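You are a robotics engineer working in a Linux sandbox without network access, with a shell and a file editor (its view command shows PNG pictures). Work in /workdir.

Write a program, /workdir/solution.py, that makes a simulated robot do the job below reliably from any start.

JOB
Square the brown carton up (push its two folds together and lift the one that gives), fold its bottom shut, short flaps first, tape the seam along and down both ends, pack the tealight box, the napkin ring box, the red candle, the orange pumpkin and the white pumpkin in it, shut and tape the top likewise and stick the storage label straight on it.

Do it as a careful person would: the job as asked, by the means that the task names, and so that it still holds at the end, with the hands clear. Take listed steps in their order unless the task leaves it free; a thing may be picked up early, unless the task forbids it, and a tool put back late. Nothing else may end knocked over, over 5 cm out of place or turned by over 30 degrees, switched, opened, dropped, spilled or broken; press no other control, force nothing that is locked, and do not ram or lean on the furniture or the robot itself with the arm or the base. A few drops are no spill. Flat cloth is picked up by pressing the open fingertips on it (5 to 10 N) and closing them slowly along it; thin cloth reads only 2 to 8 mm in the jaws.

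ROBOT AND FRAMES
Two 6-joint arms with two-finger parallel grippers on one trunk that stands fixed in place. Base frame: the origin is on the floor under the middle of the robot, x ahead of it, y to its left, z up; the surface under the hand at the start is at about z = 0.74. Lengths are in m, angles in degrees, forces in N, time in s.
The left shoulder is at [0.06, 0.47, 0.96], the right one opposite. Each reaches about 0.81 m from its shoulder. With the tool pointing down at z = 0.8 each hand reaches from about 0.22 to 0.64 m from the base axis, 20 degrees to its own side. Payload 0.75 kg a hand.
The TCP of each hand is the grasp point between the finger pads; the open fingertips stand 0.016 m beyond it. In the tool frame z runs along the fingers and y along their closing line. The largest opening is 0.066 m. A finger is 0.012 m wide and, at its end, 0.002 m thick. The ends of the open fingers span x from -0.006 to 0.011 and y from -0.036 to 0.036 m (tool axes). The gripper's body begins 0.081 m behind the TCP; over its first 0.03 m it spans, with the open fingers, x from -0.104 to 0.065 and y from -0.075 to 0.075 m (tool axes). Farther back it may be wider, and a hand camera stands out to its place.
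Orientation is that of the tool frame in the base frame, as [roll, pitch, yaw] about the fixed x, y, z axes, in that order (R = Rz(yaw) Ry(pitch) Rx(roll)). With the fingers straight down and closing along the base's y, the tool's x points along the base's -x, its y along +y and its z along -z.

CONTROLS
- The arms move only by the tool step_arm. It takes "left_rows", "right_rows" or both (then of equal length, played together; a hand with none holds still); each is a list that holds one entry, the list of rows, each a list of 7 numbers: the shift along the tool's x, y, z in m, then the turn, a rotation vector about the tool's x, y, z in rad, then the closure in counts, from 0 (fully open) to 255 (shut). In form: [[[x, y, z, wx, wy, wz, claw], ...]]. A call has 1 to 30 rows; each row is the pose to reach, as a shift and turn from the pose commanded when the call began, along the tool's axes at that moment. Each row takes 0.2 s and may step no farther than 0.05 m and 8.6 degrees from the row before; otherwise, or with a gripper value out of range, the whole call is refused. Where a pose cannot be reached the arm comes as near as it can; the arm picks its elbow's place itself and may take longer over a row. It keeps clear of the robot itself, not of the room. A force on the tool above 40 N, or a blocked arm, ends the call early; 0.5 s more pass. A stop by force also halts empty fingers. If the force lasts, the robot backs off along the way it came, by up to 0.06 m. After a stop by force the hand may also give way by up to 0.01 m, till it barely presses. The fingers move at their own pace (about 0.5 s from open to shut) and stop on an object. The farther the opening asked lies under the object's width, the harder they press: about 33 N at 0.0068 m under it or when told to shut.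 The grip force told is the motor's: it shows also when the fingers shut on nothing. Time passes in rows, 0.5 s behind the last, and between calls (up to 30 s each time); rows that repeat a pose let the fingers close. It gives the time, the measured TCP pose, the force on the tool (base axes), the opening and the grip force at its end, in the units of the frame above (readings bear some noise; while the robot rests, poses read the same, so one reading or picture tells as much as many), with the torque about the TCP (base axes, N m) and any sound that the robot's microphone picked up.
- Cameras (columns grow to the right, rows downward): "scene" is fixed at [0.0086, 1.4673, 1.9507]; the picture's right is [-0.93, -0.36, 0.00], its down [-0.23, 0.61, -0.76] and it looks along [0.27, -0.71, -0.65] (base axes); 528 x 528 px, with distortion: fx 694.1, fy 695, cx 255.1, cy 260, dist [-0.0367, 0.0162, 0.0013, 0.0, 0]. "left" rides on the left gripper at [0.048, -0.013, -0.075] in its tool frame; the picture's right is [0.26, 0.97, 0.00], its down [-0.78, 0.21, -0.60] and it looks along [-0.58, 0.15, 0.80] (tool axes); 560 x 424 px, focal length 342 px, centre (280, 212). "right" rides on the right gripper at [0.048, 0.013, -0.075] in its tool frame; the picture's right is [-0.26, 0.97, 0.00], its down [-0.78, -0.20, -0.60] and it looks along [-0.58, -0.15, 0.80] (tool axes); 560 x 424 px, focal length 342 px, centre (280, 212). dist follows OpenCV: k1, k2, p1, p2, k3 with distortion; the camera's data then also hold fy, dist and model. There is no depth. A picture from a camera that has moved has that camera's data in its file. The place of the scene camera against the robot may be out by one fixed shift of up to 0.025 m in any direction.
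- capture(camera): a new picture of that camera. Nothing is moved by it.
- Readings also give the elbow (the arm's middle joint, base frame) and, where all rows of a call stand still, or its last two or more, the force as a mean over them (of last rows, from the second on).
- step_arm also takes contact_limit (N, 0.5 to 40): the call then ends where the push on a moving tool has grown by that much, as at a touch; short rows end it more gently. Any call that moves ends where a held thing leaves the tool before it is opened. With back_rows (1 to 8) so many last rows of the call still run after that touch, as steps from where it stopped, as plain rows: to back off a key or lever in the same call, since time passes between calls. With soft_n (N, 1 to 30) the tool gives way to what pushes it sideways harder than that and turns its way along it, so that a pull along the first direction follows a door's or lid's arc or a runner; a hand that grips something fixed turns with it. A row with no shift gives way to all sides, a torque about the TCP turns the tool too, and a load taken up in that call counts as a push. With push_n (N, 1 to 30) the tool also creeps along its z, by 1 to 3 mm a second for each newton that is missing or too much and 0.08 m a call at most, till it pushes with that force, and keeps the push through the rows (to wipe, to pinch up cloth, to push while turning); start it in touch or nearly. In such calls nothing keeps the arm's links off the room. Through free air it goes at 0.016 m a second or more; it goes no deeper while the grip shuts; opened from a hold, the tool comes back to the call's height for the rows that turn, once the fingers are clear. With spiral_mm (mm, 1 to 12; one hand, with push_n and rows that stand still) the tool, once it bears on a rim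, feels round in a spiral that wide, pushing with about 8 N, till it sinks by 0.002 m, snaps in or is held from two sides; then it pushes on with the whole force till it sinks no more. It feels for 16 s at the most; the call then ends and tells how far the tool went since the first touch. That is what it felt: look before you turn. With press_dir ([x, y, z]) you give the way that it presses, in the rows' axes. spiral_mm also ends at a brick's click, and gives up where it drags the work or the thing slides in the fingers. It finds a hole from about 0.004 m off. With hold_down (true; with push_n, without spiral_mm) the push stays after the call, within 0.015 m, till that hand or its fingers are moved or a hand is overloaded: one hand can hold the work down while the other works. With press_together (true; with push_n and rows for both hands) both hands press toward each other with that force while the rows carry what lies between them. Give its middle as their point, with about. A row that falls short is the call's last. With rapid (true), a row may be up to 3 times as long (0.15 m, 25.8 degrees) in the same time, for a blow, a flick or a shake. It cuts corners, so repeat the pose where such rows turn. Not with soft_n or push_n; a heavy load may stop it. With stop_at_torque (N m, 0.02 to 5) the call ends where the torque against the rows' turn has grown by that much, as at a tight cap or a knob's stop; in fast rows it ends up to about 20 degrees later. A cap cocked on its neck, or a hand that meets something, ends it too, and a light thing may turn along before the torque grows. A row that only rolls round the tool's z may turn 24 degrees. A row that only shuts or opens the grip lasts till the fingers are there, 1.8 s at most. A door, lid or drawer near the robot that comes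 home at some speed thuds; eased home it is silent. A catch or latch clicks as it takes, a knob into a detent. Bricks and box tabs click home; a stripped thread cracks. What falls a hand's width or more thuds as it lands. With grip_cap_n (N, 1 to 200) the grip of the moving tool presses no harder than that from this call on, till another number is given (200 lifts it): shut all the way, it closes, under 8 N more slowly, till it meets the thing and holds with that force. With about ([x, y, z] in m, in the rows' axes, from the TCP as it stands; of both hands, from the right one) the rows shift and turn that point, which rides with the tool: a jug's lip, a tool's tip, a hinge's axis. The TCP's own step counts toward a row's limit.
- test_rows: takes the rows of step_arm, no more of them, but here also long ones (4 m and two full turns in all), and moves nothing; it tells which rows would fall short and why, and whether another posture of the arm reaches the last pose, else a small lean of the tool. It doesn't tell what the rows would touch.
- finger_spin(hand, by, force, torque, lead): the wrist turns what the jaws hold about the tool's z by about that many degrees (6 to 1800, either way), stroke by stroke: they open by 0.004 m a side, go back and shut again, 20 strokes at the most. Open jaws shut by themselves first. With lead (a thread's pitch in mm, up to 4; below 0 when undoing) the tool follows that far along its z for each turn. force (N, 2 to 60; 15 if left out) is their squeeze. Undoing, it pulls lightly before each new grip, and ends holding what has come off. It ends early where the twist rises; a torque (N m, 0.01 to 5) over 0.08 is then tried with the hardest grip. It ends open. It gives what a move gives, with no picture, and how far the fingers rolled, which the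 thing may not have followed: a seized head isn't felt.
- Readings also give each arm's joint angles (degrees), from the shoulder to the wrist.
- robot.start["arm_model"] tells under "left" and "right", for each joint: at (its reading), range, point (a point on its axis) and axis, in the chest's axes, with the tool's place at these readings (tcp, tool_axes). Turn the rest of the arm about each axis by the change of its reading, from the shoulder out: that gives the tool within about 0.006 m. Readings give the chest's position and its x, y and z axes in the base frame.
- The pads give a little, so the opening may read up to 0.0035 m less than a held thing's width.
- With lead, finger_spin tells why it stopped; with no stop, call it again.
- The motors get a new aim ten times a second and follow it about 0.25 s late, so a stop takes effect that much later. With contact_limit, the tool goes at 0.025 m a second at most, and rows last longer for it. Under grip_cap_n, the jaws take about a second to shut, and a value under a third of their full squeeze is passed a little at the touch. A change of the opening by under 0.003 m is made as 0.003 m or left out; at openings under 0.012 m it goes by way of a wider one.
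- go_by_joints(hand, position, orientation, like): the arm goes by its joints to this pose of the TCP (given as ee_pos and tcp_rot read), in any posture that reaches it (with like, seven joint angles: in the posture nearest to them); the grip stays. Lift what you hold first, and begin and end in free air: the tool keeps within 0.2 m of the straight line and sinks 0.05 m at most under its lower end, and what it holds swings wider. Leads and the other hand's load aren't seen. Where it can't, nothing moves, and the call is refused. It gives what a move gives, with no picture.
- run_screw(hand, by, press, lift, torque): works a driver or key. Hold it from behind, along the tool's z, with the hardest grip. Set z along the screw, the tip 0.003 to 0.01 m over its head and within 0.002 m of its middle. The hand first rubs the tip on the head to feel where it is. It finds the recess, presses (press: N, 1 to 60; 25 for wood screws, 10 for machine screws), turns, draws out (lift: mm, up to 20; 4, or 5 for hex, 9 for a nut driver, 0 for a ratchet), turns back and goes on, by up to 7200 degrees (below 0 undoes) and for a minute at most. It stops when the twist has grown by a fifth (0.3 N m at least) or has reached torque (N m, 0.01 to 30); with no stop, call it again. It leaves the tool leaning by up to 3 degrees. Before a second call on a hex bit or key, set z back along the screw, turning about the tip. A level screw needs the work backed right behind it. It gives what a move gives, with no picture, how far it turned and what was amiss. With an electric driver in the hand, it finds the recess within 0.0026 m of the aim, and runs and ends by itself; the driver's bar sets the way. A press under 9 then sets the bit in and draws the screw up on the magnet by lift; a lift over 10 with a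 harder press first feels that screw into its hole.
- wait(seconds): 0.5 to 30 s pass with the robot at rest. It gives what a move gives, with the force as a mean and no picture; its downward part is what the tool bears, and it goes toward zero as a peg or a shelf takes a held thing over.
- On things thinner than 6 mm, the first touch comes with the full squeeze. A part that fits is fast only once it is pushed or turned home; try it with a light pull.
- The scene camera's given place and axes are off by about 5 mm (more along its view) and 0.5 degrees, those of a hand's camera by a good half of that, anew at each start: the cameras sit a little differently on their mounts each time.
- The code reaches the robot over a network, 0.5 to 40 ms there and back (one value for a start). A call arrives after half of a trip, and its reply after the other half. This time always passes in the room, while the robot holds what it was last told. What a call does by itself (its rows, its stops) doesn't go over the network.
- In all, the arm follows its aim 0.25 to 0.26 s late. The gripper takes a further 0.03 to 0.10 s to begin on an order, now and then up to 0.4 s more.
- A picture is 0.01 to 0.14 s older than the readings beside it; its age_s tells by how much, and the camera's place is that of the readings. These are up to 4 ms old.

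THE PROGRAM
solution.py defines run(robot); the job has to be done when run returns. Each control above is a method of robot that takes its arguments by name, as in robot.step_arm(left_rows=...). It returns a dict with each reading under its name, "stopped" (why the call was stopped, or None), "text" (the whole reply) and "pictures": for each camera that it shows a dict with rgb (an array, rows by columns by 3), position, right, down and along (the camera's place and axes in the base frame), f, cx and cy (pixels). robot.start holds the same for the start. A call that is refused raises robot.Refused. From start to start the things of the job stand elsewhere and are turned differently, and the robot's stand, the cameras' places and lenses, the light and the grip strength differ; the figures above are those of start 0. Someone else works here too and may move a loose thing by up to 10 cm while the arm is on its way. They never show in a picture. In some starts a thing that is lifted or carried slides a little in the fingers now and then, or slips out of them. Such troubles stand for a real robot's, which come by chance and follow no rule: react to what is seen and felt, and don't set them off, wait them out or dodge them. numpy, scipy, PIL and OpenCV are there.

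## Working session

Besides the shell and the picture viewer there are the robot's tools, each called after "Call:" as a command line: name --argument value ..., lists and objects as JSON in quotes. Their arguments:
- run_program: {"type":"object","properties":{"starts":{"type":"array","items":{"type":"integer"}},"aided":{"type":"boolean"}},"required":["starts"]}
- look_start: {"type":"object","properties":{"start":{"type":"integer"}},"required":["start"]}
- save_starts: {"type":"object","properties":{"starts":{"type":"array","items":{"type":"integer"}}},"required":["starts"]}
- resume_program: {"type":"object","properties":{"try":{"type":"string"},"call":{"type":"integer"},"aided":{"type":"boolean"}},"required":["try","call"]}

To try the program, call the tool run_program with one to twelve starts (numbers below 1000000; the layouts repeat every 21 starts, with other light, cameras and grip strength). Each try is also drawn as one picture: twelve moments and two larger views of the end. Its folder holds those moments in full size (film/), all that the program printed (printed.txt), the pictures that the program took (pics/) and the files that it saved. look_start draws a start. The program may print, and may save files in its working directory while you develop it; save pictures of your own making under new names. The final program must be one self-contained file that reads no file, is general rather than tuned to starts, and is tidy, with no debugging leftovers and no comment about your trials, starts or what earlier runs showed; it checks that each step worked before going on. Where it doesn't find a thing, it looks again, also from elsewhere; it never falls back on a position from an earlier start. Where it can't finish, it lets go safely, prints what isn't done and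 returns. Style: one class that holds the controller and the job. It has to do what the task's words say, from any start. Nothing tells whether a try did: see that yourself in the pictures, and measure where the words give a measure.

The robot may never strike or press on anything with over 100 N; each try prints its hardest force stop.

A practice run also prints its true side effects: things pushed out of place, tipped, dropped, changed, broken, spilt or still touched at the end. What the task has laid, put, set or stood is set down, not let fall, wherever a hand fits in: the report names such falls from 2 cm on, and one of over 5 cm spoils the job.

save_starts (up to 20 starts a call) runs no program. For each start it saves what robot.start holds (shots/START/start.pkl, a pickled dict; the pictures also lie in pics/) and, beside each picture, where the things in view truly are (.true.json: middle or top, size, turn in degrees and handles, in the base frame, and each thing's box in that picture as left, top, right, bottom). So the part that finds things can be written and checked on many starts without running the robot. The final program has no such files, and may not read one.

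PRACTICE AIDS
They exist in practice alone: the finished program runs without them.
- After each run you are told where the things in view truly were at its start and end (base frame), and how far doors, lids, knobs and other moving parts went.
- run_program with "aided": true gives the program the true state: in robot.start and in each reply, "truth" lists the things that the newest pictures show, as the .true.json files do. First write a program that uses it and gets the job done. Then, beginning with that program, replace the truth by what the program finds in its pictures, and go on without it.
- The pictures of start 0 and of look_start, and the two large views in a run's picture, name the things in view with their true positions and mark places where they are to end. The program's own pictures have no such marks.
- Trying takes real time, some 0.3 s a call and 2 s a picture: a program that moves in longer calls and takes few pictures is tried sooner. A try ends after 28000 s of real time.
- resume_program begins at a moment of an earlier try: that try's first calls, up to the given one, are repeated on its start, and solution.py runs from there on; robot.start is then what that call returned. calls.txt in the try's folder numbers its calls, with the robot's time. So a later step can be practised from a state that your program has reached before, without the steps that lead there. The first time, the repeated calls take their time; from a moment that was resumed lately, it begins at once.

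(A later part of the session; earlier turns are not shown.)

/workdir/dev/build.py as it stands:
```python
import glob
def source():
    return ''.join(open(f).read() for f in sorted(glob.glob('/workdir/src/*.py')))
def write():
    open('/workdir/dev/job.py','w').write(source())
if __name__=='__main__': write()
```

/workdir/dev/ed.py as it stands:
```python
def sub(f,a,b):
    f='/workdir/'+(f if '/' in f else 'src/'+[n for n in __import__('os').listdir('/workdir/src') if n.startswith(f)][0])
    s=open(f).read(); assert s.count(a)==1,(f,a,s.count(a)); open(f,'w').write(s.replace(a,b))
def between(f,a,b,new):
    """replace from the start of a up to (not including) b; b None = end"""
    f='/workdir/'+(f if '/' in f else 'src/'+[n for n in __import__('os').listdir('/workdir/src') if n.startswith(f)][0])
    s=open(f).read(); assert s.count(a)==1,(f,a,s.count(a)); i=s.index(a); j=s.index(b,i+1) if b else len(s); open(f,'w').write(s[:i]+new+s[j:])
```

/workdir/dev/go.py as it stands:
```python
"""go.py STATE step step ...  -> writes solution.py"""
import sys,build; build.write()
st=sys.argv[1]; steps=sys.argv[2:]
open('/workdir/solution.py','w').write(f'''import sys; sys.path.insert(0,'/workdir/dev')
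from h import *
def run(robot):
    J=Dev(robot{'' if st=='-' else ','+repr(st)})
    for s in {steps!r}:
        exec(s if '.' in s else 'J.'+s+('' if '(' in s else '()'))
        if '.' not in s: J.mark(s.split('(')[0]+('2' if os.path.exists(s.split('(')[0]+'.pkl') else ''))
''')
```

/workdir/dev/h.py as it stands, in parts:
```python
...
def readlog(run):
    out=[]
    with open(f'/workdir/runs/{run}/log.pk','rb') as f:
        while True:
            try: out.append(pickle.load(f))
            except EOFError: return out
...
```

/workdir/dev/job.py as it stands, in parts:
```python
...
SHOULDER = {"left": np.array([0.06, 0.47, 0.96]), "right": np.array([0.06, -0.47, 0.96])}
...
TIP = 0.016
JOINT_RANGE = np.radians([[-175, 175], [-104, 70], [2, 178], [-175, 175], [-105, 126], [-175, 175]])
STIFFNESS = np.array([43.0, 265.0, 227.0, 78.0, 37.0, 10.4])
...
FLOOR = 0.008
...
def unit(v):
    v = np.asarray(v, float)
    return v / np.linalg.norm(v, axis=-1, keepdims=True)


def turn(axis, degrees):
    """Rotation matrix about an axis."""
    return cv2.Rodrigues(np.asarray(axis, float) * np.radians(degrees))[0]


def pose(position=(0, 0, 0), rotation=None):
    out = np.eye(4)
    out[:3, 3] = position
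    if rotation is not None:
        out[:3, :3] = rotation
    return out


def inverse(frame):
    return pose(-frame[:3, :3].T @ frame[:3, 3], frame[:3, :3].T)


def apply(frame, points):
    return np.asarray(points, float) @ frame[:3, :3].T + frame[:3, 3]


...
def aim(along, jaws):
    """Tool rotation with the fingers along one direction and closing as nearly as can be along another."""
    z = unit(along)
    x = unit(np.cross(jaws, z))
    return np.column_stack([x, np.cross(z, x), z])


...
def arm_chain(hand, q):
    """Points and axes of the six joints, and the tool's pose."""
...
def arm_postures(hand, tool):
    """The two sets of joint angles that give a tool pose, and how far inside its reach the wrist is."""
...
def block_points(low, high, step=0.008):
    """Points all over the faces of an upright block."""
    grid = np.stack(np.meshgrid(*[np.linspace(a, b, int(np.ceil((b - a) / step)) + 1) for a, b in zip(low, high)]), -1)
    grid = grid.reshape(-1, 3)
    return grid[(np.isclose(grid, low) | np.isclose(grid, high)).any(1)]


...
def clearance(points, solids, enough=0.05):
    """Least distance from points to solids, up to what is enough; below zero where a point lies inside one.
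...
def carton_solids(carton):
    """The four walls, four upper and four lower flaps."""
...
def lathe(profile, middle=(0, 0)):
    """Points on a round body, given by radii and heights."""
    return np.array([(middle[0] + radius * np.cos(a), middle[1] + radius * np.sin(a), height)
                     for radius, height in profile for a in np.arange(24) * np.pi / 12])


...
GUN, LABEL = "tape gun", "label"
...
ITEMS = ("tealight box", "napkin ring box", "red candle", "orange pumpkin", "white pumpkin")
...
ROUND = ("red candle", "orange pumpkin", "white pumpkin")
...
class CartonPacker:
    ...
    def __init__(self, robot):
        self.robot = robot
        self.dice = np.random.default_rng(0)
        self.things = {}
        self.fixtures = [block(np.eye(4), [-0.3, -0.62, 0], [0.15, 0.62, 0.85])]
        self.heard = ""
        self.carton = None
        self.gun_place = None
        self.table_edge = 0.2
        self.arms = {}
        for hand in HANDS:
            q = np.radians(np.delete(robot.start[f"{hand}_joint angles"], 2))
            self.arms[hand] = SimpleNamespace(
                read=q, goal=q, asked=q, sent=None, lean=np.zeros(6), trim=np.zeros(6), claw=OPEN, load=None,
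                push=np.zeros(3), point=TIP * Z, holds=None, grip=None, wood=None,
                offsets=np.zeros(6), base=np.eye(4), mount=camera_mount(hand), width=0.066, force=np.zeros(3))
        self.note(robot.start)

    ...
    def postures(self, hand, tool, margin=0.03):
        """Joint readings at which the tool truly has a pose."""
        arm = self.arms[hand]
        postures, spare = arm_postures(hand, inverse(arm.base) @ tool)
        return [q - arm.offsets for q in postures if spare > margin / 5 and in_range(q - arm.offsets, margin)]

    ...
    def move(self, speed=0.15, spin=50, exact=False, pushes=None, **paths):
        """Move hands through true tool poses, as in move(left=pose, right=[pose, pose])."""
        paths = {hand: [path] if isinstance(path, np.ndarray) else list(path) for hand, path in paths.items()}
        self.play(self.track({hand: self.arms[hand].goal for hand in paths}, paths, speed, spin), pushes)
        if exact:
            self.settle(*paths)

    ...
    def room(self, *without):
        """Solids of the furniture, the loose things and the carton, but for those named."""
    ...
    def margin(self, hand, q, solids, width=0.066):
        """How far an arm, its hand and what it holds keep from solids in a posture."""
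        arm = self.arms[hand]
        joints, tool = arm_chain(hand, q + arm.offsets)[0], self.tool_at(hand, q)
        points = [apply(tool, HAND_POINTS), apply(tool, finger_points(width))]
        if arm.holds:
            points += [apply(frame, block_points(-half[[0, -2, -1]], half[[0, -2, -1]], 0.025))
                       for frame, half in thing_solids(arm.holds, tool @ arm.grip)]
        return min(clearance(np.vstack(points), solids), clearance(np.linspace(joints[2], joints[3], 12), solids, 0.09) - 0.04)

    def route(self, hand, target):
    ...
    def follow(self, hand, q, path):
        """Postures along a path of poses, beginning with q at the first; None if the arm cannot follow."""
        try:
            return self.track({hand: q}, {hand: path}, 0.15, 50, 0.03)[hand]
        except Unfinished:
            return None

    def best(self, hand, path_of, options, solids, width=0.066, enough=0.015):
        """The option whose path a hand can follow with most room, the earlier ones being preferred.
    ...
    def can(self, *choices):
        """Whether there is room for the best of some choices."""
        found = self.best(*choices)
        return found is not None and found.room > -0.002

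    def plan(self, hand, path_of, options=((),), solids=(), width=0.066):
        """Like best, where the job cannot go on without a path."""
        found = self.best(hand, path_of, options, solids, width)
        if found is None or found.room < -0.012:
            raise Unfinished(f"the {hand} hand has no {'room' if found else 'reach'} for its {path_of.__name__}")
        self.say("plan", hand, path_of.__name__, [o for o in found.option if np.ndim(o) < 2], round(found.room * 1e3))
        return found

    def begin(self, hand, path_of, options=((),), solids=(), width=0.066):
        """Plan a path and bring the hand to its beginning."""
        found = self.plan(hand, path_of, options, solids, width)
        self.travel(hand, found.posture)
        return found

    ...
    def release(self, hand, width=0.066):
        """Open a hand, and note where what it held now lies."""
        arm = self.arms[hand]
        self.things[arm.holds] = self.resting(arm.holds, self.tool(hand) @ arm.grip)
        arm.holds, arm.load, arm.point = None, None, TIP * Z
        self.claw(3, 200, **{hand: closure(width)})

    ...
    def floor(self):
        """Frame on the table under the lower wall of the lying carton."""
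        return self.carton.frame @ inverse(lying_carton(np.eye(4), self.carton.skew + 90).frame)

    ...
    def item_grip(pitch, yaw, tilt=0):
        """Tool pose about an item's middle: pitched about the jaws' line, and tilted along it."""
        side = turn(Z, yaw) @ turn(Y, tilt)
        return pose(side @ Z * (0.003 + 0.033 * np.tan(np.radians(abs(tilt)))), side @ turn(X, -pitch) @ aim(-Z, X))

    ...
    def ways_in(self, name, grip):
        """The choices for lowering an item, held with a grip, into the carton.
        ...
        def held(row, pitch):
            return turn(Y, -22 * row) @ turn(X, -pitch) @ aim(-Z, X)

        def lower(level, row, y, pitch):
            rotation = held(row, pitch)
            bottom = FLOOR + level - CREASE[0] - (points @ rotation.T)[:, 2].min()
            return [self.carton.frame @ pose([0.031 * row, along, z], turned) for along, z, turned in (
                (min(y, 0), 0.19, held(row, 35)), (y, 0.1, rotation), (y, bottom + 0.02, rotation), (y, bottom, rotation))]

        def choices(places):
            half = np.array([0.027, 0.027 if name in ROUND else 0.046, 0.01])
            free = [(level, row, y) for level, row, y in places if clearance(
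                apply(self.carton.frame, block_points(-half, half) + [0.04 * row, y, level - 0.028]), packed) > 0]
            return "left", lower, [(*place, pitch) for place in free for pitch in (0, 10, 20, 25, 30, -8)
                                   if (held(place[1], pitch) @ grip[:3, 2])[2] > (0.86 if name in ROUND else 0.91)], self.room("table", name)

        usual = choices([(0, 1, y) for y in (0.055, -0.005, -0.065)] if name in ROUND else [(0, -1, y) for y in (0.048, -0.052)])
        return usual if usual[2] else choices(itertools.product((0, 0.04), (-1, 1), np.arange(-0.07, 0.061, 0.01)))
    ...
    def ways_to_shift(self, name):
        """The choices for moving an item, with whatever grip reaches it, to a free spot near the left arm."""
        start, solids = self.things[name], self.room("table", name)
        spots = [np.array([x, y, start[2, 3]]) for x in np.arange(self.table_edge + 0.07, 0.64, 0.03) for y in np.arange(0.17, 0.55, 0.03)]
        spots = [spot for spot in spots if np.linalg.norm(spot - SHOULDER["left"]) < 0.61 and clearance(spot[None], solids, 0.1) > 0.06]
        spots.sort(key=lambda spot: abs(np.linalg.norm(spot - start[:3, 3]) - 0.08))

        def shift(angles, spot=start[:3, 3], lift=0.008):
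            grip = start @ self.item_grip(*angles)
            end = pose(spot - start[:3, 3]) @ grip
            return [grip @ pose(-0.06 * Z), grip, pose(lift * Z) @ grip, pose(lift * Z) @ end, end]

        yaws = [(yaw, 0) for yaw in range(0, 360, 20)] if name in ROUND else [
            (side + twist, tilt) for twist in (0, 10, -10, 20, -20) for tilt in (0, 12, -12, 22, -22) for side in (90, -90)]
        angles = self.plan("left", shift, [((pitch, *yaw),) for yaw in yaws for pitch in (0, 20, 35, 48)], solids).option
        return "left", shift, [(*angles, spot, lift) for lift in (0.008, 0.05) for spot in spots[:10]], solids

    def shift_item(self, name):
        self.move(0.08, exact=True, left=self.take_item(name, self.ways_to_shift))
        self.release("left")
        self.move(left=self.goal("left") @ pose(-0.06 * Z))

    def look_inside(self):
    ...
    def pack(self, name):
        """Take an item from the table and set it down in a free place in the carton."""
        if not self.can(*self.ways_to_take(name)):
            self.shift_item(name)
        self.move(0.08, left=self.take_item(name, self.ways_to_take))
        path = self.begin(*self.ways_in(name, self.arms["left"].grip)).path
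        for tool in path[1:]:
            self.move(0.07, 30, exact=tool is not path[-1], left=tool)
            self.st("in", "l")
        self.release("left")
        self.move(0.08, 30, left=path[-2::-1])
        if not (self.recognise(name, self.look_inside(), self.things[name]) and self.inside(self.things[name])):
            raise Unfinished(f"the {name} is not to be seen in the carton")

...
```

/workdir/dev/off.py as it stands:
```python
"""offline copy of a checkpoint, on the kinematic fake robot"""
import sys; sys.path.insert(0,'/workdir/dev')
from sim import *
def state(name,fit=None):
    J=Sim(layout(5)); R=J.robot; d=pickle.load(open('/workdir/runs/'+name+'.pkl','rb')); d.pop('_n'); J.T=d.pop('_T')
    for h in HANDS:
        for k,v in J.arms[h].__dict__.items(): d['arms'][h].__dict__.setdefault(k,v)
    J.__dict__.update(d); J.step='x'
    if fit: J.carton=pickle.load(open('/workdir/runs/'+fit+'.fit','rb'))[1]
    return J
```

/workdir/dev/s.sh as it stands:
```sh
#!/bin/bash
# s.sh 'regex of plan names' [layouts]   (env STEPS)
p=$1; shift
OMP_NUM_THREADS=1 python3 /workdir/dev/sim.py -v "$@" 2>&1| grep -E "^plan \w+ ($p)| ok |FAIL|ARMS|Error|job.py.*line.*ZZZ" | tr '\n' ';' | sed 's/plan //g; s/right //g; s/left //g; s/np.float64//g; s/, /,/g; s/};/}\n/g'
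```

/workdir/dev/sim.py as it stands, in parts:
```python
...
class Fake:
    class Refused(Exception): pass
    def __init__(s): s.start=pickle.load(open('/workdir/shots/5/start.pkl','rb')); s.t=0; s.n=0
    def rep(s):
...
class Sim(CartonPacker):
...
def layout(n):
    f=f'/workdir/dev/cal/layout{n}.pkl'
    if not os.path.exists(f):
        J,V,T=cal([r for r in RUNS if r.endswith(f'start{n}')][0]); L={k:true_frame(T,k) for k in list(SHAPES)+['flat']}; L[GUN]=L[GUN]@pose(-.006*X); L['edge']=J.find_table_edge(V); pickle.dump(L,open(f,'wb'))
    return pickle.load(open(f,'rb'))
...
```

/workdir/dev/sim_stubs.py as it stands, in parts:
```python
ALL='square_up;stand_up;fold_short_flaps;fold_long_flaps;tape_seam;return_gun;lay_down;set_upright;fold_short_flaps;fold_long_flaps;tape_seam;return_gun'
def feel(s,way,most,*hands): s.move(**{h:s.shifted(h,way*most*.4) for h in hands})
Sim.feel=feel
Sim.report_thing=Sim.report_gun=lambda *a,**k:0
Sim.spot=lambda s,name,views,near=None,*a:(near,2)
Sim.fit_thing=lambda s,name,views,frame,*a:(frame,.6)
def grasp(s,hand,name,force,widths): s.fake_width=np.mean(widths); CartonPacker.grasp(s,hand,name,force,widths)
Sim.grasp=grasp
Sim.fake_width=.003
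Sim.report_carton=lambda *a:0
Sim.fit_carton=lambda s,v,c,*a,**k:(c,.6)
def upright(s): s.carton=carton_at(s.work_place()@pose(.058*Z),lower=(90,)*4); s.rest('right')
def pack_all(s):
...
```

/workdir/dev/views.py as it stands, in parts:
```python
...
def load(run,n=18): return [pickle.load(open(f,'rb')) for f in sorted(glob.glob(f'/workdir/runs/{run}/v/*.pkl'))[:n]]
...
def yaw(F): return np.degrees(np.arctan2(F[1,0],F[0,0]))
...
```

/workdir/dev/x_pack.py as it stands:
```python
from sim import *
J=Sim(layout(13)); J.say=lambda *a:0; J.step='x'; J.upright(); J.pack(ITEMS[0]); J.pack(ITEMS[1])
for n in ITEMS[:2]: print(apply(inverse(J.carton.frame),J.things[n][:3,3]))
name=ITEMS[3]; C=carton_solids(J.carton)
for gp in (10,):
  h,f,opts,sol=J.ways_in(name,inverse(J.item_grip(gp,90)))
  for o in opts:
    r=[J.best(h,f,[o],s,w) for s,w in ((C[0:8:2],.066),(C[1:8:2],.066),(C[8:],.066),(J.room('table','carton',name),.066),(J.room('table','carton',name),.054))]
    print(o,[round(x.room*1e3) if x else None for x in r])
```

```bash
cd /workdir/dev && python3 - <<'E'
from ed import *
sub('15','''            points += [apply(frame, block_points(-half[[0, -2, -1]], half[[0, -2, -1]], 0.025))
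''','''            points += [apply(frame, block_points(-half, half, 0.025) if len(half) == 3 else lathe([half, half * [1, -1]]))
''')
sub('60','0.003 + 0.033 * np.tan(np.radians(abs(tilt)))','0.007 + abs(tilt) / 3000')
sub('60','''self.room("table", name)

        usual''','''packed + carton_solids(self.carton)[:8]

        usual''')
sub('60','turn(Y, -22 * row)','turn(Y, -23 * row)')
sub('60','0.031 * row','0.035 * row')
sub('60','[0.04 * row, y','[0.045 * row, y')
sub('60','bottom = FLOOR + level','bottom = FLOOR + 0.002 + level')
sub('60','''        self.release("left")
        self.move(0.08, 30''','''        self.release("left")
        self.things[name] = pose(0.008 * row * self.carton.frame[:3, 0]) @ self.things[name]
        self.move(0.08, 30''')
sub('60','''        path = self.begin(*self.ways_in(name, self.arms["left"].grip)).path
''','''        plan = self.begin(*self.ways_in(name, self.arms["left"].grip))
        path, row = plan.path, plan.option[1]
''')
import build; build.write()
from sim import *
for n,name in ((2,ITEMS[1]),(16,ITEMS[0])):
  J=Sim(layout(n)); F=J.things[name]; print(F[:3,3],yaw(F), J.things[GUN][:3,3],yaw(J.things[GUN]),J.table_edge, J.floor()[:3,3],yaw(J.floor()),J.things[LABEL][:3,3])
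  for tw in (0,10,20,30):
    print(tw,[round(1e3*max(arm_postures('left',F@J.item_grip(p,s+a*tw,b*22))[1] for s in (90,-90) for a in (1,-1) for b in (1,-1))) for p in (0,20,35,48,58)])
E
time STEPS='upright;pack_all' ./s.sh 'lower|shift'
```

```text
[0.707 0.177 0.76 ] -99.0 [ 0.3841 -0.49    0.769 ] 10.0 0.31700000000000017 [ 0.5   -0.015  0.74 ] 0.0 [ 0.725 -0.44   0.815]
0 [-27, -15, -18, -28, -40]
10 [-25, -8, -1, -4, -12]
20 [-25, -3, 13, 17, 13]
30 [-27, -3, 22, 33, 34]
[ 0.561 -0.016  0.758] -138.0 [ 0.308  -0.1862  0.769 ] 2.0 0.21200000000000008 [0.334 0.22  0.74 ] 0.0 [ 0.665 -0.176  0.815]
0 [-12, -15, -29, -46, -63]
10 [-13, -4, -9, -20, -33]
20 [-16, 4, 9, 4, -5]
30 [-21, 8, 23, 26, 21]
lower [0,-1,0.048,0] 6;lower [0,-1,-0.052,25] 1;lower [0,1,-0.005,20] 1;lower [0,1,0.055,-8] 2;shift [(0,0,0)] 50;shift [(0,0,0),array([0.456,0.38 ,0.759]),0.008] 50;5 FAIL pack_all: the hand has no reach for its take t=140 calls=73 cpu=6 {'wp': '0.39,-0.04,30','lower': 1}
lower [0,-1,-0.052,25] 1;lower [0,-1,0.048,0] 6;lower [0,1,0.055,0] 0;lower [0,1,-0.005,10] -2;shift [(0,0,0)] 50;shift [(0,0,0),array([0.405,0.47 ,0.759]),0.008] 50;0 FAIL pack_all: the hand has no reach for its take t=145 calls=72 cpu=6 {'wp': '0.40,-0.02,30','lower': -2}
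lower [0,-1,0.048,0] 6;2 FAIL pack_all: the hand has no reach for its shift t=31 calls=19 cpu=2 {'wp': '0.41,-0.04,35'}
lower [0,-1,0.048,0] 6;lower [0,-1,-0.052,20] 1;lower [0,1,-0.005,10] 4;lower [0,1,0.055,-8] 2;shift [(0,0,0)] 50;shift [(0,0,0),array([0.495,0.17 ,0.759]),0.008] 26;4 FAIL pack_all: the hand has no reach for its take t=138 calls=72 cpu=8 {'wp': '0.38,-0.02,30','lower': 1}
lower [0,-1,0.048,0] 6;lower [0,-1,-0.052,20] 1;lower [0,1,0.055,-8] 3;lower [0,1,-0.005,10] 0;shift [(0,0,0)] 50;shift [(0,0,0),array([0.426,0.23 ,0.759]),0.008] 35;7 FAIL pack_all: the hand has no reach for its take t=142 calls=72 cpu=7 {'wp': '0.40,-0.02,30','lower': 0}
lower [0,-1,-0.052,20] 1;lower [0,-1,0.048,0] 6;lower [0,1,0.055,0] 0;lower [0,1,-0.005,10] -2;shift [(0,0,0)] 22;shift [(0,0,0),array([0.468,0.23 ,0.759]),0.008] 22;8 FAIL pack_all: the hand has no reach for its take t=144 calls=71 cpu=8 {'wp': '0.35,-0.06,30','lower': -2}
shift [(20,-90,22)] 10;shift [(20,-90,22),array([0.606,0.35 ,0.758]),0.05] 10;lower [0,-1,0.048,0] 6;lower [0,-1,-0.052,20] 1;lower [0,1,0.055,-8] 3;lower [0,1,-0.005,10] 0;shift [(0,0,0)] 43;shift [(0,0,0),array([0.396,0.23 ,0.759]),0.008] 29;9 FAIL pack_all: the hand has no reach for its take t=163 calls=81 cpu=8 {'wp': '0.40,-0.02,30','lower': 0}
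lower [0,-1,0.048,0] 6;lower [0,-1,-0.052,25] 1;lower [0,1,0.055,-8] 3;lower [0,1,-0.005,10] 0;shift [(0,0,0)] 28;shift [(0,0,0),array([0.345,0.44 ,0.759]),0.008] 28;13 FAIL pack_all: the hand has no reach for its take t=138 calls=71 cpu=7 {'wp': '0.38,-0.02,30','lower': 0}
16 FAIL pack_all: the hand has no reach for its shift t=6 calls=5 cpu=1 {'wp': '0.35,0.06,35'}
lower [0,-1,-0.052,25] 1;lower [0,-1,0.048,0] 6;lower [0,1,0.055,0] 0;lower [0,1,-0.005,10] -2;shift [(0,0,0)] 50;shift [(0,0,0),array([0.318,0.41 ,0.759]),0.008] 50;18 FAIL pack_all: the hand has no reach for its take t=144 calls=72 cpu=7 {'wp': '0.39,-0.03,30','lower': -2,'take': 2}
lower [0,-1,0.048,0] 6;lower [0,-1,-0.052,20] 1;lower [0,1,0.055,-8] 3;lower [0,1,-0.005,10] 0;shift [(0,0,0)] 50;shift [(0,0,0),array([0.39 ,0.5  ,0.759]),0.008] 50;20 FAIL pack_all: the hand has no reach for its take t=138 calls=71 cpu=6 {'wp': '0.39,-0.02,30','lower': 0}
real	0m35.177s
user	1m5.029s
sys	0m0.099s
```

```bash
cd /workdir/dev && python3 x_pack.py | grep -v None
```

```text
[-0.0457  0.048  -0.032 ]
[-0.0457 -0.0514 -0.03  ]
(0, 1, 0.055, 0) [6, 0, 5, 2, 8]
(0, 1, 0.055, 10) [5, -2, 4, 2, 6]
(0, 1, 0.055, 20) [2, -20, 4, 2, 6]
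(0, 1, 0.055, 25) [1, -19, 4, 3, 7]
(0, 1, 0.055, 30) [-2, -10, 4, 3, 7]
(0, 1, 0.055, -8) [5, 10, 5, 2, 7]
(0, 1, -0.005, 10) [5, 17, 8, 0, 5]
(0, 1, -0.005, 20) [2, 8, 8, 0, 4]
(0, 1, -0.005, 25) [1, -6, 8, -2, 3]
(0, 1, -0.005, 30) [-1, -17, 8, -2, 3]
(0, 1, -0.065, 20) [2, -1, 4, -3, 0]
(0, 1, -0.065, 25) [1, 1, 4, -5, 1]
(0, 1, -0.065, 30) [-1, -1, 4, -4, 0]
```

```bash
cd /workdir/dev && python3 - <<'E'
from sim import *
J=Sim(layout(2)); F=J.things[ITEMS[1]]
for s,a,b in itertools.product((90,-90),(20,-20),(22,-22)):
    g=F@J.item_grip(35,s+a,b); P,sp=arm_postures('left',g)
    if sp>0:
        print(s,a,b,sp,np.degrees(P).round(),[len(J.postures('left',t)) for t in (g,g@pose(-.06*Z),pose(.008*Z)@g)],arm_postures('left',g@pose(-.06*Z))[1])
        for q in J.postures('left',g@pose(-.06*Z)): print(J.follow('left',q,[g,pose(.008*Z)@g,pose(.008*Z)@g,g]) is not None)
try: J.ways_to_shift(ITEMS[1])
except Exception as e: traceback.print_exc()
E
STEPS='upright;pack_all' python3 sim.py -v 2 | tail -12
```

```text
90 20 -22 0.012657177440231093 [[  19.   71.   35.   30.   43.  -84.]
 [  19.   71.   35. -150.  -43.   96.]] [0, 2, 0] 0.04638569727268982
False
False
plan left lower [0, -1, 0.048, 0] 6
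Traceback (most recent call last):
  File "/workdir/dev/job.py", line 1671, in <lambda>
    path = self.come_to("left", name, lambda: self.begin(*ways(name))).path
                                                          ~~~~^^^^^^
  File "/workdir/dev/job.py", line 1690, in ways_to_shift
    angles = self.plan("left", shift, [((pitch, *yaw),) for yaw in yaws for pitch in (0, 20, 35, 48)], solids).option
             ~~~~~~~~~^^^^^^^^^^^^^^^^^^^^^^^^^^^^^^^^^^^^^^^^^^^^^^^^^^^^^^^^^^^^^^^^^^^^^^^^^^^^^^^^^^^^^^^^
  File "/workdir/dev/job.py", line 712, in plan
    raise Unfinished(f"the {hand} hand has no {'room' if found else 'reach'} for its {path_of.__name__}")
job.Unfinished: the left hand has no reach for its shift
2 FAIL pack_all: the left hand has no reach for its shift t=31 calls=19 cpu=2 {'wp': '0.41,-0.04,35'}Traceback (most recent call last):
  File "<stdin>", line 8, in <module>
  File "/workdir/dev/job.py", line 1690, in ways_to_shift
    angles = self.plan("left", shift, [((pitch, *yaw),) for yaw in yaws for pitch in (0, 20, 35, 48)], solids).option
             ~~~~~~~~~^^^^^^^^^^^^^^^^^^^^^^^^^^^^^^^^^^^^^^^^^^^^^^^^^^^^^^^^^^^^^^^^^^^^^^^^^^^^^^^^^^^^^^^^
  File "/workdir/dev/job.py", line 712, in plan
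    raise Unfinished(f"the {hand} hand has no {'room' if found else 'reach'} for its {path_of.__name__}")
job.Unfinished: the left hand has no reach for its shift
```

```bash
cd /workdir/dev && python3 - <<'E'
import pickle
s=pickle.load(open('/workdir/shots/5/start.pkl','rb'))
m=s['arm_model']['left']; print([j['range'] for j in (m['joints'] if isinstance(m,dict) else m)])
from ed import *
sub('00','[-104, 70]','[-104, 71.5]')
between('60','        yaws = [(yaw, 0) for yaw in range(0, 360, 20)] if','        return "left", shift','''        grips = itertools.product((0, 20, 30, 40), range(0, 360, 10), (0,) if name in ROUND else (0, 12, -12, 22, -22))
        askew = {grip: np.hypot(grip[1] % 180 - 90, grip[2]) * (name not in ROUND) for grip in grips}
        angles = self.plan("left", shift, [(grip,) for grip in sorted(askew, key=askew.get) if askew[grip] < 38], solids).option
''')
sub('60','packed + carton_solids(self.carton)[:8]','packed + carton_solids(self.carton)[:8], 0.056')
sub('60','''        self.release("left")
        self.things''','''        self.release("left", min(self.arms["left"].width + 0.013, 0.064))
        self.things''')
import build; build.write()
E
time STEPS='upright;pack_all' ./s.sh 'lower|shift'
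```

```text
lower [0,-1,0.048,0] 6;lower [0,-1,-0.052,25] 1;lower [0,1,-0.005,20] 1;lower [0,1,0.055,-8] 2;shift [(0,0,0)] 50;shift [(0,0,0),array([0.456,0.38 ,0.759]),0.008] 50;5 FAIL pack_all: the hand has no reach for its take t=140 calls=73 cpu=7 {'wp': '0.39,-0.04,30','lower': 1}
lower [0,-1,-0.052,25] 1;lower [0,-1,0.048,0] 6;lower [0,1,0.055,0] 0;lower [0,1,-0.005,10] -2;shift [(0,0,0)] 50;shift [(0,0,0),array([0.405,0.47 ,0.759]),0.008] 50;0 FAIL pack_all: the hand has no reach for its take t=145 calls=72 cpu=6 {'wp': '0.40,-0.02,30','lower': -2}
lower [0,-1,0.048,0] 6;2 FAIL pack_all: the hand has no reach for its shift t=31 calls=19 cpu=2 {'wp': '0.41,-0.04,35'}
lower [0,-1,0.048,0] 6;lower [0,-1,-0.052,20] 1;lower [0,1,-0.005,10] 4;lower [0,1,0.055,-8] 2;shift [(0,0,0)] 50;shift [(0,0,0),array([0.495,0.17 ,0.759]),0.008] 26;4 FAIL pack_all: the hand has no reach for its take t=138 calls=72 cpu=8 {'wp': '0.38,-0.02,30','lower': 1}
lower [0,-1,0.048,0] 6;lower [0,-1,-0.052,20] 1;lower [0,1,0.055,-8] 3;lower [0,1,-0.005,10] 0;shift [(0,0,0)] 50;shift [(0,0,0),array([0.426,0.23 ,0.759]),0.008] 35;7 FAIL pack_all: the hand has no reach for its take t=142 calls=72 cpu=7 {'wp': '0.40,-0.02,30','lower': 0}
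lower [0,-1,-0.052,20] 1;lower [0,-1,0.048,0] 6;lower [0,1,0.055,0] 0;lower [0,1,-0.005,10] -2;shift [(0,0,0)] 22;shift [(0,0,0),array([0.468,0.23 ,0.759]),0.008] 22;8 FAIL pack_all: the hand has no reach for its take t=144 calls=71 cpu=7 {'wp': '0.35,-0.06,30','lower': -2}
shift [(20,-90,22)] 10;shift [(20,-90,22),array([0.606,0.35 ,0.758]),0.05] 10;lower [0,-1,0.048,0] 6;lower [0,-1,-0.052,20] 1;lower [0,1,0.055,-8] 3;lower [0,1,-0.005,10] 0;shift [(0,0,0)] 43;shift [(0,0,0),array([0.396,0.23 ,0.759]),0.008] 29;9 FAIL pack_all: the hand has no reach for its take t=163 calls=81 cpu=7 {'wp': '0.40,-0.02,30','lower': 0}
lower [0,-1,0.048,0] 6;lower [0,-1,-0.052,25] 1;lower [0,1,0.055,-8] 3;lower [0,1,-0.005,10] 0;shift [(0,0,0)] 28;shift [(0,0,0),array([0.345,0.44 ,0.759]),0.008] 28;13 FAIL pack_all: the hand has no reach for its take t=138 calls=71 cpu=7 {'wp': '0.38,-0.02,30','lower': 0}
16 FAIL pack_all: the hand has no reach for its shift t=6 calls=5 cpu=1 {'wp': '0.35,0.06,35'}
lower [0,-1,-0.052,25] 1;lower [0,-1,0.048,0] 6;lower [0,1,0.055,0] 0;lower [0,1,-0.005,10] -2;shift [(0,0,0)] 50;shift [(0,0,0),array([0.318,0.41 ,0.759]),0.008] 50;18 FAIL pack_all: the hand has no reach for its take t=144 calls=72 cpu=7 {'wp': '0.39,-0.03,30','lower': -2,'take': 2}
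lower [0,-1,0.048,0] 6;lower [0,-1,-0.052,20] 1;lower [0,1,0.055,-8] 3;lower [0,1,-0.005,10] 0;shift [(0,0,0)] 50;shift [(0,0,0),array([0.39 ,0.5  ,0.759]),0.008] 50;20 FAIL pack_all: the hand has no reach for its take t=138 calls=71 cpu=6 {'wp': '0.39,-0.02,30','lower': 0}Traceback (most recent call last):
  File "<stdin>", line 3, in <module>
KeyError: 'joints'

real	0m35.329s
user	1m5.743s
sys	0m0.124s
```

```bash
cd /workdir/dev && python3 - <<'E'
import pickle
s=pickle.load(open('/workdir/shots/5/start.pkl','rb'))
print(s['arm_model']['left'].get('range'))
from ed import *
sub('00','[-104, 70]','[-104, 71.5]')
between('60','        yaws = [(yaw, 0) for yaw in range(0, 360, 20)] if','        return "left", shift','''        grips = itertools.product((0, 20, 30, 40), range(0, 360, 10), (0,) if name in ROUND else (0, 12, -12, 22, -22))
        askew = {grip: np.hypot(grip[1] % 180 - 90, grip[2]) * (name not in ROUND) for grip in grips}
        angles = self.plan("left", shift, [(grip,) for grip in sorted(askew, key=askew.get) if askew[grip] < 38], solids).option
''')
sub('60','packed + carton_solids(self.carton)[:8]','packed + carton_solids(self.carton)[:8], 0.056')
sub('60','''        self.release("left")
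        self.things''','''        self.release("left", min(self.arms["left"].width + 0.013, 0.064))
        self.things''')
import build; build.write()
E
time STEPS='upright;pack_all' ./s.sh 'shift'
```

```text
[[-175.0, 175.0], [-104.0, 70.0], [0.0, 0.0], [2.0, 178.0], [-175.0, 175.0], [-105.0, 126.0], [-175.0, 175.0]]
5 ok t=155 calls=77 cpu=7 {'wp': '0.39,-0.04,30','lower': 0}
0 ok t=162 calls=77 cpu=7 {'wp': '0.40,-0.02,30','lower': 1}
shift [(30,120,-22)] 50;shift [(30,120,-22),array([0.597,0.29 ,0.76 ]),0.008] 48;shift [(0,20,0)] 19;shift [(0,20,0),array([0.417,0.26 ,0.759]),0.008] 19;2 FAIL pack_all: the hand has no reach for its take t=150 calls=78 cpu=7 {'wp': '0.41,-0.04,35','lower': 0}
4 ok t=150 calls=76 cpu=8 {'wp': '0.38,-0.02,30','lower': -1}
7 ok t=156 calls=77 cpu=7 {'wp': '0.40,-0.02,30','lower': 0}
8 ok t=159 calls=76 cpu=8 {'wp': '0.35,-0.06,30','lower': 1}
shift [(20,280,22)] 12;shift [(20,280,22),array([0.606,0.35 ,0.758]),0.05] 12;9 ok t=180 calls=86 cpu=9 {'wp': '0.40,-0.02,30','lower': 0}
13 ok t=154 calls=76 cpu=8 {'wp': '0.38,-0.02,30','lower': -1}
shift [(40,240,22)] -2;shift [(40,240,22),array([0.462,0.2  ,0.758]),0.05] -10;16 ok t=177 calls=85 cpu=13 {'wp': '0.35,0.06,35','shift': -10,'lower': 0}
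18 ok t=159 calls=77 cpu=7 {'wp': '0.39,-0.03,30','lower': 1,'take': 2}
20 ok t=155 calls=76 cpu=6 {'wp': '0.39,-0.02,30','lower': -1}
real	0m44.435s
user	1m26.610s
sys	0m0.114s
```

```bash
cd /workdir/dev && python3 - <<'E'
from ed import *
sub('00','[-104, 71.5]','[-104, 70]')
from sim import *
J=Sim(layout(2)); J.step='x'; J.upright(); F=J.things[ITEMS[1]]
for t in (15,22,26):
  for tw in (20,30,40):
    o=[]
    for p in (10,20,25,30,35,40):
        P,sp=arm_postures('left',F@J.item_grip(p,90+tw,-t)); o.append('%3d/%.0f'%(sp*1e3,np.degrees(P[0][1])))
    print(t,tw,*o)
h,f,opts,sol,w=J.ways_in(ITEMS[3],inverse(J.item_grip(10,90)))
for o in opts: print(o,[round(arm_postures('left',t)[1]*1e3) for t in f(*o)])
E
```

```text
work place 0.41 -0.04 35 0.039
15 20 -40/79 -23/79 -16/80 -10/81  -5/82  -1/83
15 30 -41/79 -19/79  -9/80  -1/81   6/73  12/71
15 40 -45/79 -18/79  -6/80   4/74  14/69  22/67
22 20 -20/79  -3/80   3/75   8/72  12/71  15/70
22 30 -25/79  -2/80   6/72  14/69  21/67  27/66
22 40 -32/79  -5/80   6/72  17/68  26/65  34/64
26 20  -9/80   7/71  13/69  19/67  22/67  24/67
26 30 -15/80   6/72  15/68  23/66  30/65  35/64
26 40 -25/80   1/77  13/69  23/66  33/64  41/63
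(0, 1, 0.055, 0) [70, 27, 40, 40]
(0, 1, 0.055, 10) [70, 62, 74, 75]
(0, 1, 0.055, 20) [70, 96, 108, 109]
(0, 1, 0.055, 25) [70, 114, 125, 125]
(0, 1, 0.055, 30) [70, 131, 141, 140]
(0, 1, 0.055, -8) [70, 1, 12, 13]
(0, 1, -0.005, 0) [65, -31, -20, -20]
(0, 1, -0.005, 10) [65, 3, 15, 15]
(0, 1, -0.005, 20) [65, 38, 49, 49]
(0, 1, -0.005, 25) [65, 55, 65, 65]
(0, 1, -0.005, 30) [65, 72, 81, 80]
(0, 1, -0.005, -8) [65, -58, -48, -47]
(0, 1, -0.065, 0) [8, -90, -80, -79]
(0, 1, -0.065, 10) [8, -56, -45, -45]
(0, 1, -0.065, 20) [8, -21, -11, -11]
(0, 1, -0.065, 25) [8, -4, 5, 5]
(0, 1, -0.065, 30) [8, 13, 21, 21]
(0, 1, -0.065, -8) [8, -117, -108, -107]
```

```bash
cd /workdir/dev && python3 - <<'E'
from ed import *
sub('15','found.room > -0.002','found.room > -0.004')
sub('60','lift=0.008','lift=0.002')
sub('60','(0.008, 0.05)','(0.002, 0.048)')
import build; build.write()
E
STEPS='upright;pack_all' ./s.sh 'shift|lower' 2 13; python3 go.py 066_start13/set_upright 'J.see_carton(skew=1); J.rest("right")' 'for n in ITEMS: J.pack(n)' 'rest("left")'
```

```text
lower [0,-1,0.048,0] 6;shift [(40,120,-22)] 50;shift [(40,120,-22),array([0.567,0.23 ,0.76 ]),0.002] 44;lower [0,-1,-0.052,25] 1;lower [0,1,0.055,0] 0;lower [0,1,-0.005,20] 2;shift [(0,20,0)] 19;shift [(0,20,0),array([0.417,0.26 ,0.759]),0.002] 19;2 FAIL pack_all: the hand has no reach for its take t=151 calls=78 cpu=8 {'wp': '0.41,-0.04,35','lower': 0}
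lower [0,-1,0.048,0] 6;lower [0,-1,-0.052,25] 1;lower [0,1,0.055,-8] 5;lower [0,1,-0.005,10] 4;lower [0,1,-0.065,20] -1;13 ok t=154 calls=76 cpu=9 {'wp': '0.38,-0.02,30','lower': -1}
```

Call:
resume_program --try "066_start13" --call 327 --aided true

```text
start 13: the program crashed; ended at 711 s after 92 calls; force stops 0; side effects: none; picture: runs/068_start13/film.png
truly, at the start (base frame, m): brown carton middle [0.391, 0.14, 0.742], turned -94.0 degrees; tealight box middle [0.391, 0.502, 0.758], turned -53.0 degrees; brown carton inside top [0.342, 0.143, 0.828], turned -94.0 degrees; napkin ring box middle [0.628, 0.128, 0.76], turned 115.0 degrees; red candle middle [0.603, 0.229, 0.761], turned -4.0 degrees; orange pumpkin middle [0.509, 0.358, 0.762], turned 2.0 degrees; white pumpkin middle [0.293, 0.501, 0.762], turned -118.0 degrees; storage label middle [0.649, -0.373, 0.815], turned -125.0 degrees; brown carton back wall middle [0.379, -0.03, 0.752], turned to 178.0 degrees (shut 90.0, open 0.0); brown carton back bottom flap middle [0.281, -0.023, 0.752], turned to 0.0 degrees (shut 90.0, open 0.0); brown carton back top flap middle [0.478, -0.037, 0.752], turned to 0.0 degrees (shut 90.0, open 0.0); brown carton front bottom flap middle [0.293, 0.147, 0.742], turned to 0.0 degrees (shut 90.0, open 0.0); brown carton left wall middle [0.394, 0.175, 0.749], turned to 2.0 degrees (shut 90.0, open 0.0); brown carton left bottom flap middle [0.299, 0.181, 0.749], turned to 0.0 degrees (shut 90.0, open 0.0); brown carton front top flap middle [0.49, 0.133, 0.742], turned to 0.0 degrees (shut 90.0, open 0.0); brown carton left top flap middle [0.488, 0.168, 0.749], turned to 0.0 degrees (shut 90.0, open 0.0)
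truly, at the end (base frame, m): brown carton middle [0.452, 0.024, 0.797], turned -60.0 degrees; tealight box middle [0.316, 0.002, 0.765], turned -60.0 degrees; brown carton inside top [0.377, -0.02, 0.748], turned -60.0 degrees; napkin ring box middle [0.367, -0.088, 0.767], turned 122.0 degrees; red candle middle [0.388, 0.05, 0.768], turned 22.0 degrees; orange pumpkin middle [0.431, -0.003, 0.766], turned 27.0 degrees; white pumpkin middle [0.293, 0.501, 0.762], turned -118.0 degrees; storage label middle [0.649, -0.373, 0.815], turned -125.0 degrees; red tape gun middle [0.412, -0.346, 0.769], turned 27.0 degrees; brown carton right top flap middle [0.441, -0.127, 0.892], turned to 0.0 degrees (shut 90.0, open 0.0); brown carton back top flap middle [0.306, -0.069, 0.896], turned to -0.1 degrees (shut 90.0, open 0.0); brown carton right wall middle [0.441, -0.128, 0.797], turned to 87.7 degrees (shut 90.0, open 0.0); brown carton left top flap middle [0.317, 0.082, 0.892], turned to -0.0 degrees (shut 90.0, open 0.0); brown carton left wall middle [0.317, 0.082, 0.797], turned to 87.7 degrees (shut 90.0, open 0.0); brown carton back wall middle [0.306, -0.069, 0.797], turned to 92.3 degrees (shut 90.0, open 0.0); label feeder middle [0.67, -0.388, 0.777], turned -125.0 degrees
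truly, parts that move: brown carton back wall turns from 90 (shut) to 0 (open) degrees: 178 at the start, 92.3 to 178 on the way, 92.3 at the end; brown carton back bottom flap turns from 90 (shut) to 0 (open) degrees: 0 at the start, 0 to 90.2 on the way, 90.2 at the end; brown carton back top flap turns from 90 (shut) to 0 (open) degrees: 0 at the start, -0.1 to 0 on the way, -0.1 at the end; brown carton front bottom flap turns from 90 (shut) to 0 (open) degrees: 0 at the start, 0 to 90.2 on the way, 90.2 at the end; brown carton left wall turns from 90 (shut) to 0 (open) degrees: 2 at the start, 2 to 87.7 on the way, 87.7 at the end; brown carton left bottom flap turns from 90 (shut) to 0 (open) degrees: 0 at the start, 0 to 89.9 on the way, 89.9 at the end; brown carton front top flap turns from 90 (shut) to 0 (open) degrees: 0 at the start, 0 to 1.2 on the way, 1.2 at the end; brown carton left top flap turns from 90 (shut) to 0 (open) degrees: 0 at the start, 0 to 0 on the way, -0 at the end
ftf=1.2 rw=87.7 C(452 24 797 y-60 t90) |l e0,-1,0 F0.3,-0.3,5 w52.6
[410 695s] in bbf=90.2 fbf=90.2 ftf=1.2 lbf=89.9 rbf=89.9 rw=87.7 C(452 24 797 y-60 t90) |l e1,1,1 F-0.2,0.3,-4 w52.6
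[411 696s] in bbf=90.2 fbf=90.2 ftf=1.2 lbf=89.9 rbf=89.9 rw=87.7 C(452 24 797 y-60 t90) |l e0,2,-1 F-0.8,1.0,2 w52.6
[416 705s] carton q0.59 err [-0.  3.  6.] y-0.4 skew 2.5 [2. 1. 1. 2.]
[416 705s]  ftf=1.2 lbf=89.9 rw=87.7 C(452 24 797 y-60 t90)
[416 705s] see orange pumpkin m0.83 q0.68 [-2.  2.  3.] y-27
[417] !! step_arm None ["left hand out of reach, approached as far as the arm can: row 17 (row 17: the arm would meet the robot's body; short by 0.022 m and 5.0 degrees)"]
Traceback (most recent call last):
  File "solution.py", line 6, in run
    exec(s if '.' in s else 'J.'+s+('' if '(' in s else '()'))
    ~~~~^^^^^^^^^^^^^^^^^^^^^^^^^^^^^^^^^^^^^^^^^^^^^^^^^^^^^^
  File "<string>", line 1, in <module>
  File "/workdir/dev/job.py", line 1713, in pack
    self.move(0.08, left=self.take_item(name, self.ways_to_take))
                         ~~~~~~~~~~~~~~^^^^^^^^^^^^^^^^^^^^^^^^^
  File "/workdir/dev/job.py", line 1671, in take_item
    path = self.come_to("left", name, lambda: self.begin(*ways(name))).path
           ~~~~~~~~~~~~^^^^^^^^^^^^^^^^^^^^^^^^^^^^^^^^^^^^^^^^^^^^^^^
  File "/workdir/dev/job.py", line 1087, in come_to
    self.locate(hand, name)
    ~~~~~~~~~~~^^^^^^^^^^^^
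  File "/workdir/dev/job.py", line 1075, in locate
    views.append(self.view_of(hand, apply(last, SHAPES[name][-1][1].mean(0)), *where))
                 ~~~~~~~~~~~~^^^^^^^^^^^^^^^^^^^^^^^^^^^^^^^^^^^^^^^^^^^^^^^^^^^^^^^^
  File "/workdir/dev/job.py", line 743, in view_of
    self.aim_camera(hand, target, *where)
    ~~~~~~~~~~~~~~~^^^^^^^^^^^^^^^^^^^^^^
  File "/workdir/dev/job.py", line 739, in aim_camera
    return self.travel(hand, q)
           ~~~~~~~~~~~^^^^^^^^^
  File "/workdir/dev/job.py", line 671, in travel
    self.swing(**{hand: self.route(hand, q)})
    ~~~~~~~~~~^^^^^^^^^^^^^^^^^^^^^^^^^^^^^^^
  File "/workdir/dev/job.py", line 566, in swing
    self.play(tracks)
    ~~~~~~~~~^^^^^^^^
  File "/workdir/dev/job.py", line 508, in play
    raise Unfinished(f"a move fell short: {reply['stopped'] or 'out of reach'}")
job.Unfinished: a move fell short: out of reach
```

```bash
cd /workdir/dev && grep -E "see|grasp|plan|carton q" ../runs/068_start13/printed.txt | cut -c1-100; python3 - <<'E'
from off import *
L=readlog('068_start13'); J=state('066_start13/set_upright')
for l in L[-4:]:
    a=l['left']; print(a[0],np.degrees(a[3]).round(),np.degrees(a[4]).round())
for q in (L[-3]['left'][4],L[-3]['left'][3]):
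  j,_,T=arm_chain('left',q); P=apply(T,HAND_POINTS); print(j[1:4],T[:3,3],P.min(0),P.max(0))
  d=unit(j[2]-j[1]); s=np.clip((P-j[1])@d,0,.3); D=np.linalg.norm(P-j[1]-s[:,None]*d,axis=1); print(D.min(),HAND_POINTS[D.argmin()],P[D.argmin()])
E
```

```text
[333 554s] carton q0.62 err [-1.  2.  2.] y-0.2 skew 2.5 [ 1.  1. -1.  0.]
[337 562s] see tealight box m0.85 q0.69 [-1.  4. -2.] y0
[337 562s] plan left take [0, 90] 22
[339 565s] see tealight box m0.00 q0.90 [-1.  3. -3.] y0
[341 570s] grasp tealight box 0.041 9.0
[342 571s] plan left lower [0, -1, 0.048, 0] 5
[356 595s] carton q0.67 err [0. 3. 3.] y-0.4 skew 2.5 [ 2. -1.  0.  0.]
[356 595s] see tealight box m0.70 q0.85 [-1.  1. -1.] y1
[359 600s] see napkin ring box m0.84 q0.88 [-1.  3. -2.] y1
[359 600s] plan left take [30, 90] 16
[363 604s] see napkin ring box m0.00 q0.81 [-1.  2. -3.] y0
[365 609s] grasp napkin ring box 0.0443 9.4
[366 610s] plan left lower [0, -1, -0.052, 25] -1
[375 629s] carton q0.59 err [0. 2. 3.] y-0.0 skew 2.5 [ 2. -1.  0.  0.]
[375 629s] see napkin ring box m0.91 q0.79 [-1.  1. -1.] y-1
[378 634s] see red candle m0.93 q0.88 [-1.  3. -3.] y4
[378 634s] plan left take [0, 0] 50
[380 638s] see red candle m0.00 q0.82 [-1.  3. -2.] y4
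[382 642s] grasp red candle 0.047 9.1
[383 643s] plan left lower [0, 1, 0.055, -8] 2
[396 668s] carton q0.60 err [0. 2. 5.] y-0.2 skew 2.5 [2. 0. 1. 1.]
[396 668s] see red candle m0.98 q0.79 [-1.  2. -1.] y-22
[399 673s] see orange pumpkin m0.88 q0.74 [-3.  3. -2.] y-2
[399 673s] plan left take [0, 0] 50
[401 677s] see orange pumpkin m0.00 q0.52 [-1.  2. -3.] y-2
[403 682s] grasp orange pumpkin 0.0526 9.6
[404 683s] plan left lower [0, 1, -0.005, 10] 2
[416 705s] carton q0.59 err [-0.  3.  6.] y-0.4 skew 2.5 [2. 1. 1. 2.]
[416 705s] see orange pumpkin m0.83 q0.68 [-2.  2.  3.] y-27
415 [  66.   17.   83.  -35.   55. -118.] [  66.   17.   83.  -35.   55. -118.]
417 [ 52. -35. 153. -33.  86. -24.] [ 51. -37. 156. -33.  88. -21.]
418 [ 52. -35. 153. -33.  86. -24.] [ 52. -35. 153. -33.  86. -24.]
419 [ 52. -35. 153. -33.  86. -24.] [ 52. -35. 153. -33.  86. -24.]
[[ 0.06    0.47    0.96  ]
 [-0.0237  0.573   1.2356]
 [ 0.1417  0.3695  1.0898]] [0.1782 0.4958 0.9395] [0.0826 0.3171 0.9288] [0.2436 0.5035 1.1477]
0.03453682225346875 [ 0.02  -0.077 -0.07 ] [0.0872 0.4625 0.9824]
[[ 0.06    0.47    0.96  ]
 [-0.0155  0.5665  1.2402]
 [ 0.1469  0.3589  1.0969]] [0.1899 0.4796 0.9437] [0.0922 0.306  0.936 ] [0.2521 0.4895 1.154 ]
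0.048487169177936135 [ 0.02  -0.077 -0.07 ] [0.0976 0.4543 0.9891]
```

View /workdir/runs/068_start13/film.png

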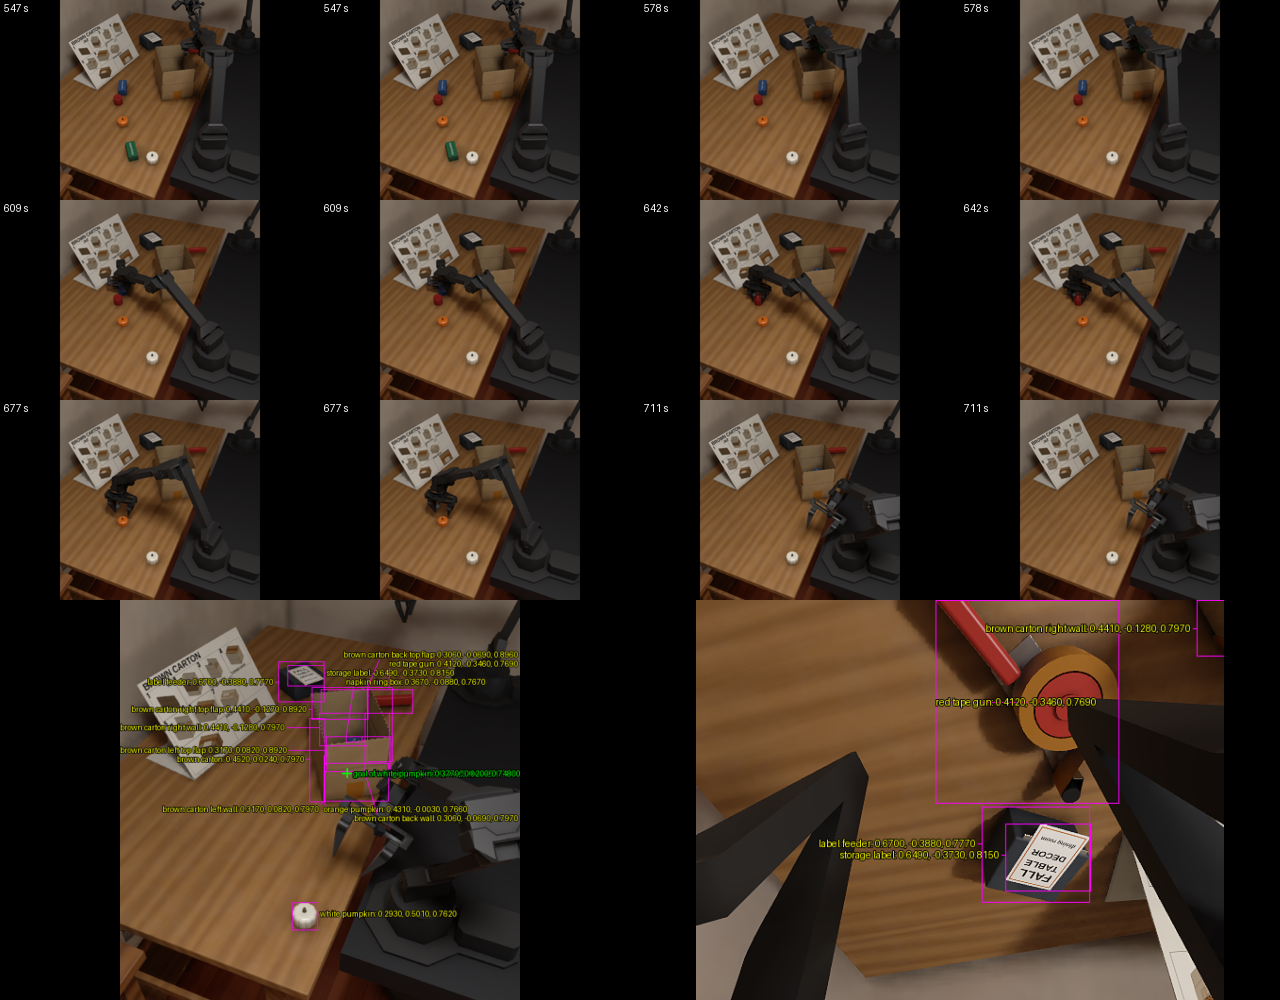

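```bash
cd /workdir/dev && python3 - <<'E'
from ed import *
sub('10','''[0.15, 0.62, 0.85])]
''','''[0.15, 0.62, 0.85])]
        self.fixtures += [(pose(shoulder - 0.06 * Z), np.array([0.09, 0.11])) for shoulder in SHOULDER.values()]
''')
sub('15','''        return min(clearance(np.vstack(points), solids), clearance(np.linspace(joints[2], joints[3], 12), solids, 0.09) - 0.04)
''','''        upper_arm = pose((joints[1] + joints[2]) / 2, aim(joints[2] - joints[1], X + Y)), np.array([0.05, 0.15])
        return min(clearance(np.vstack(points), [*solids, upper_arm]), clearance(np.linspace(joints[2], joints[3], 12), solids, 0.09) - 0.04)
''')
import build; build.write()
from sim import *
J=Sim(layout(2)); J.say=lambda *a:0; J.step='x'; J.upright()
for n in ITEMS[:4]: J.pack(n)
name=ITEMS[4]; C=carton_solids(J.carton)
h,f,opts,sol,w=J.ways_in(name,inverse(J.item_grip(20,90)))
for o in opts:
    r=[J.best(h,f,[o],s,w) for s in (C[0:8:2],C[1:8:2],J.room('table','carton',name))]
    print(o,[round(x.room*1e3) if x else None for x in r])
E
```

```text
(0, 1, -0.065, 0) [None, None, None]
(0, 1, -0.065, 10) [None, None, None]
(0, 1, -0.065, 20) [None, None, None]
(0, 1, -0.065, 25) [None, None, None]
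(0, 1, -0.065, 30) [-1, -9, -1]
```

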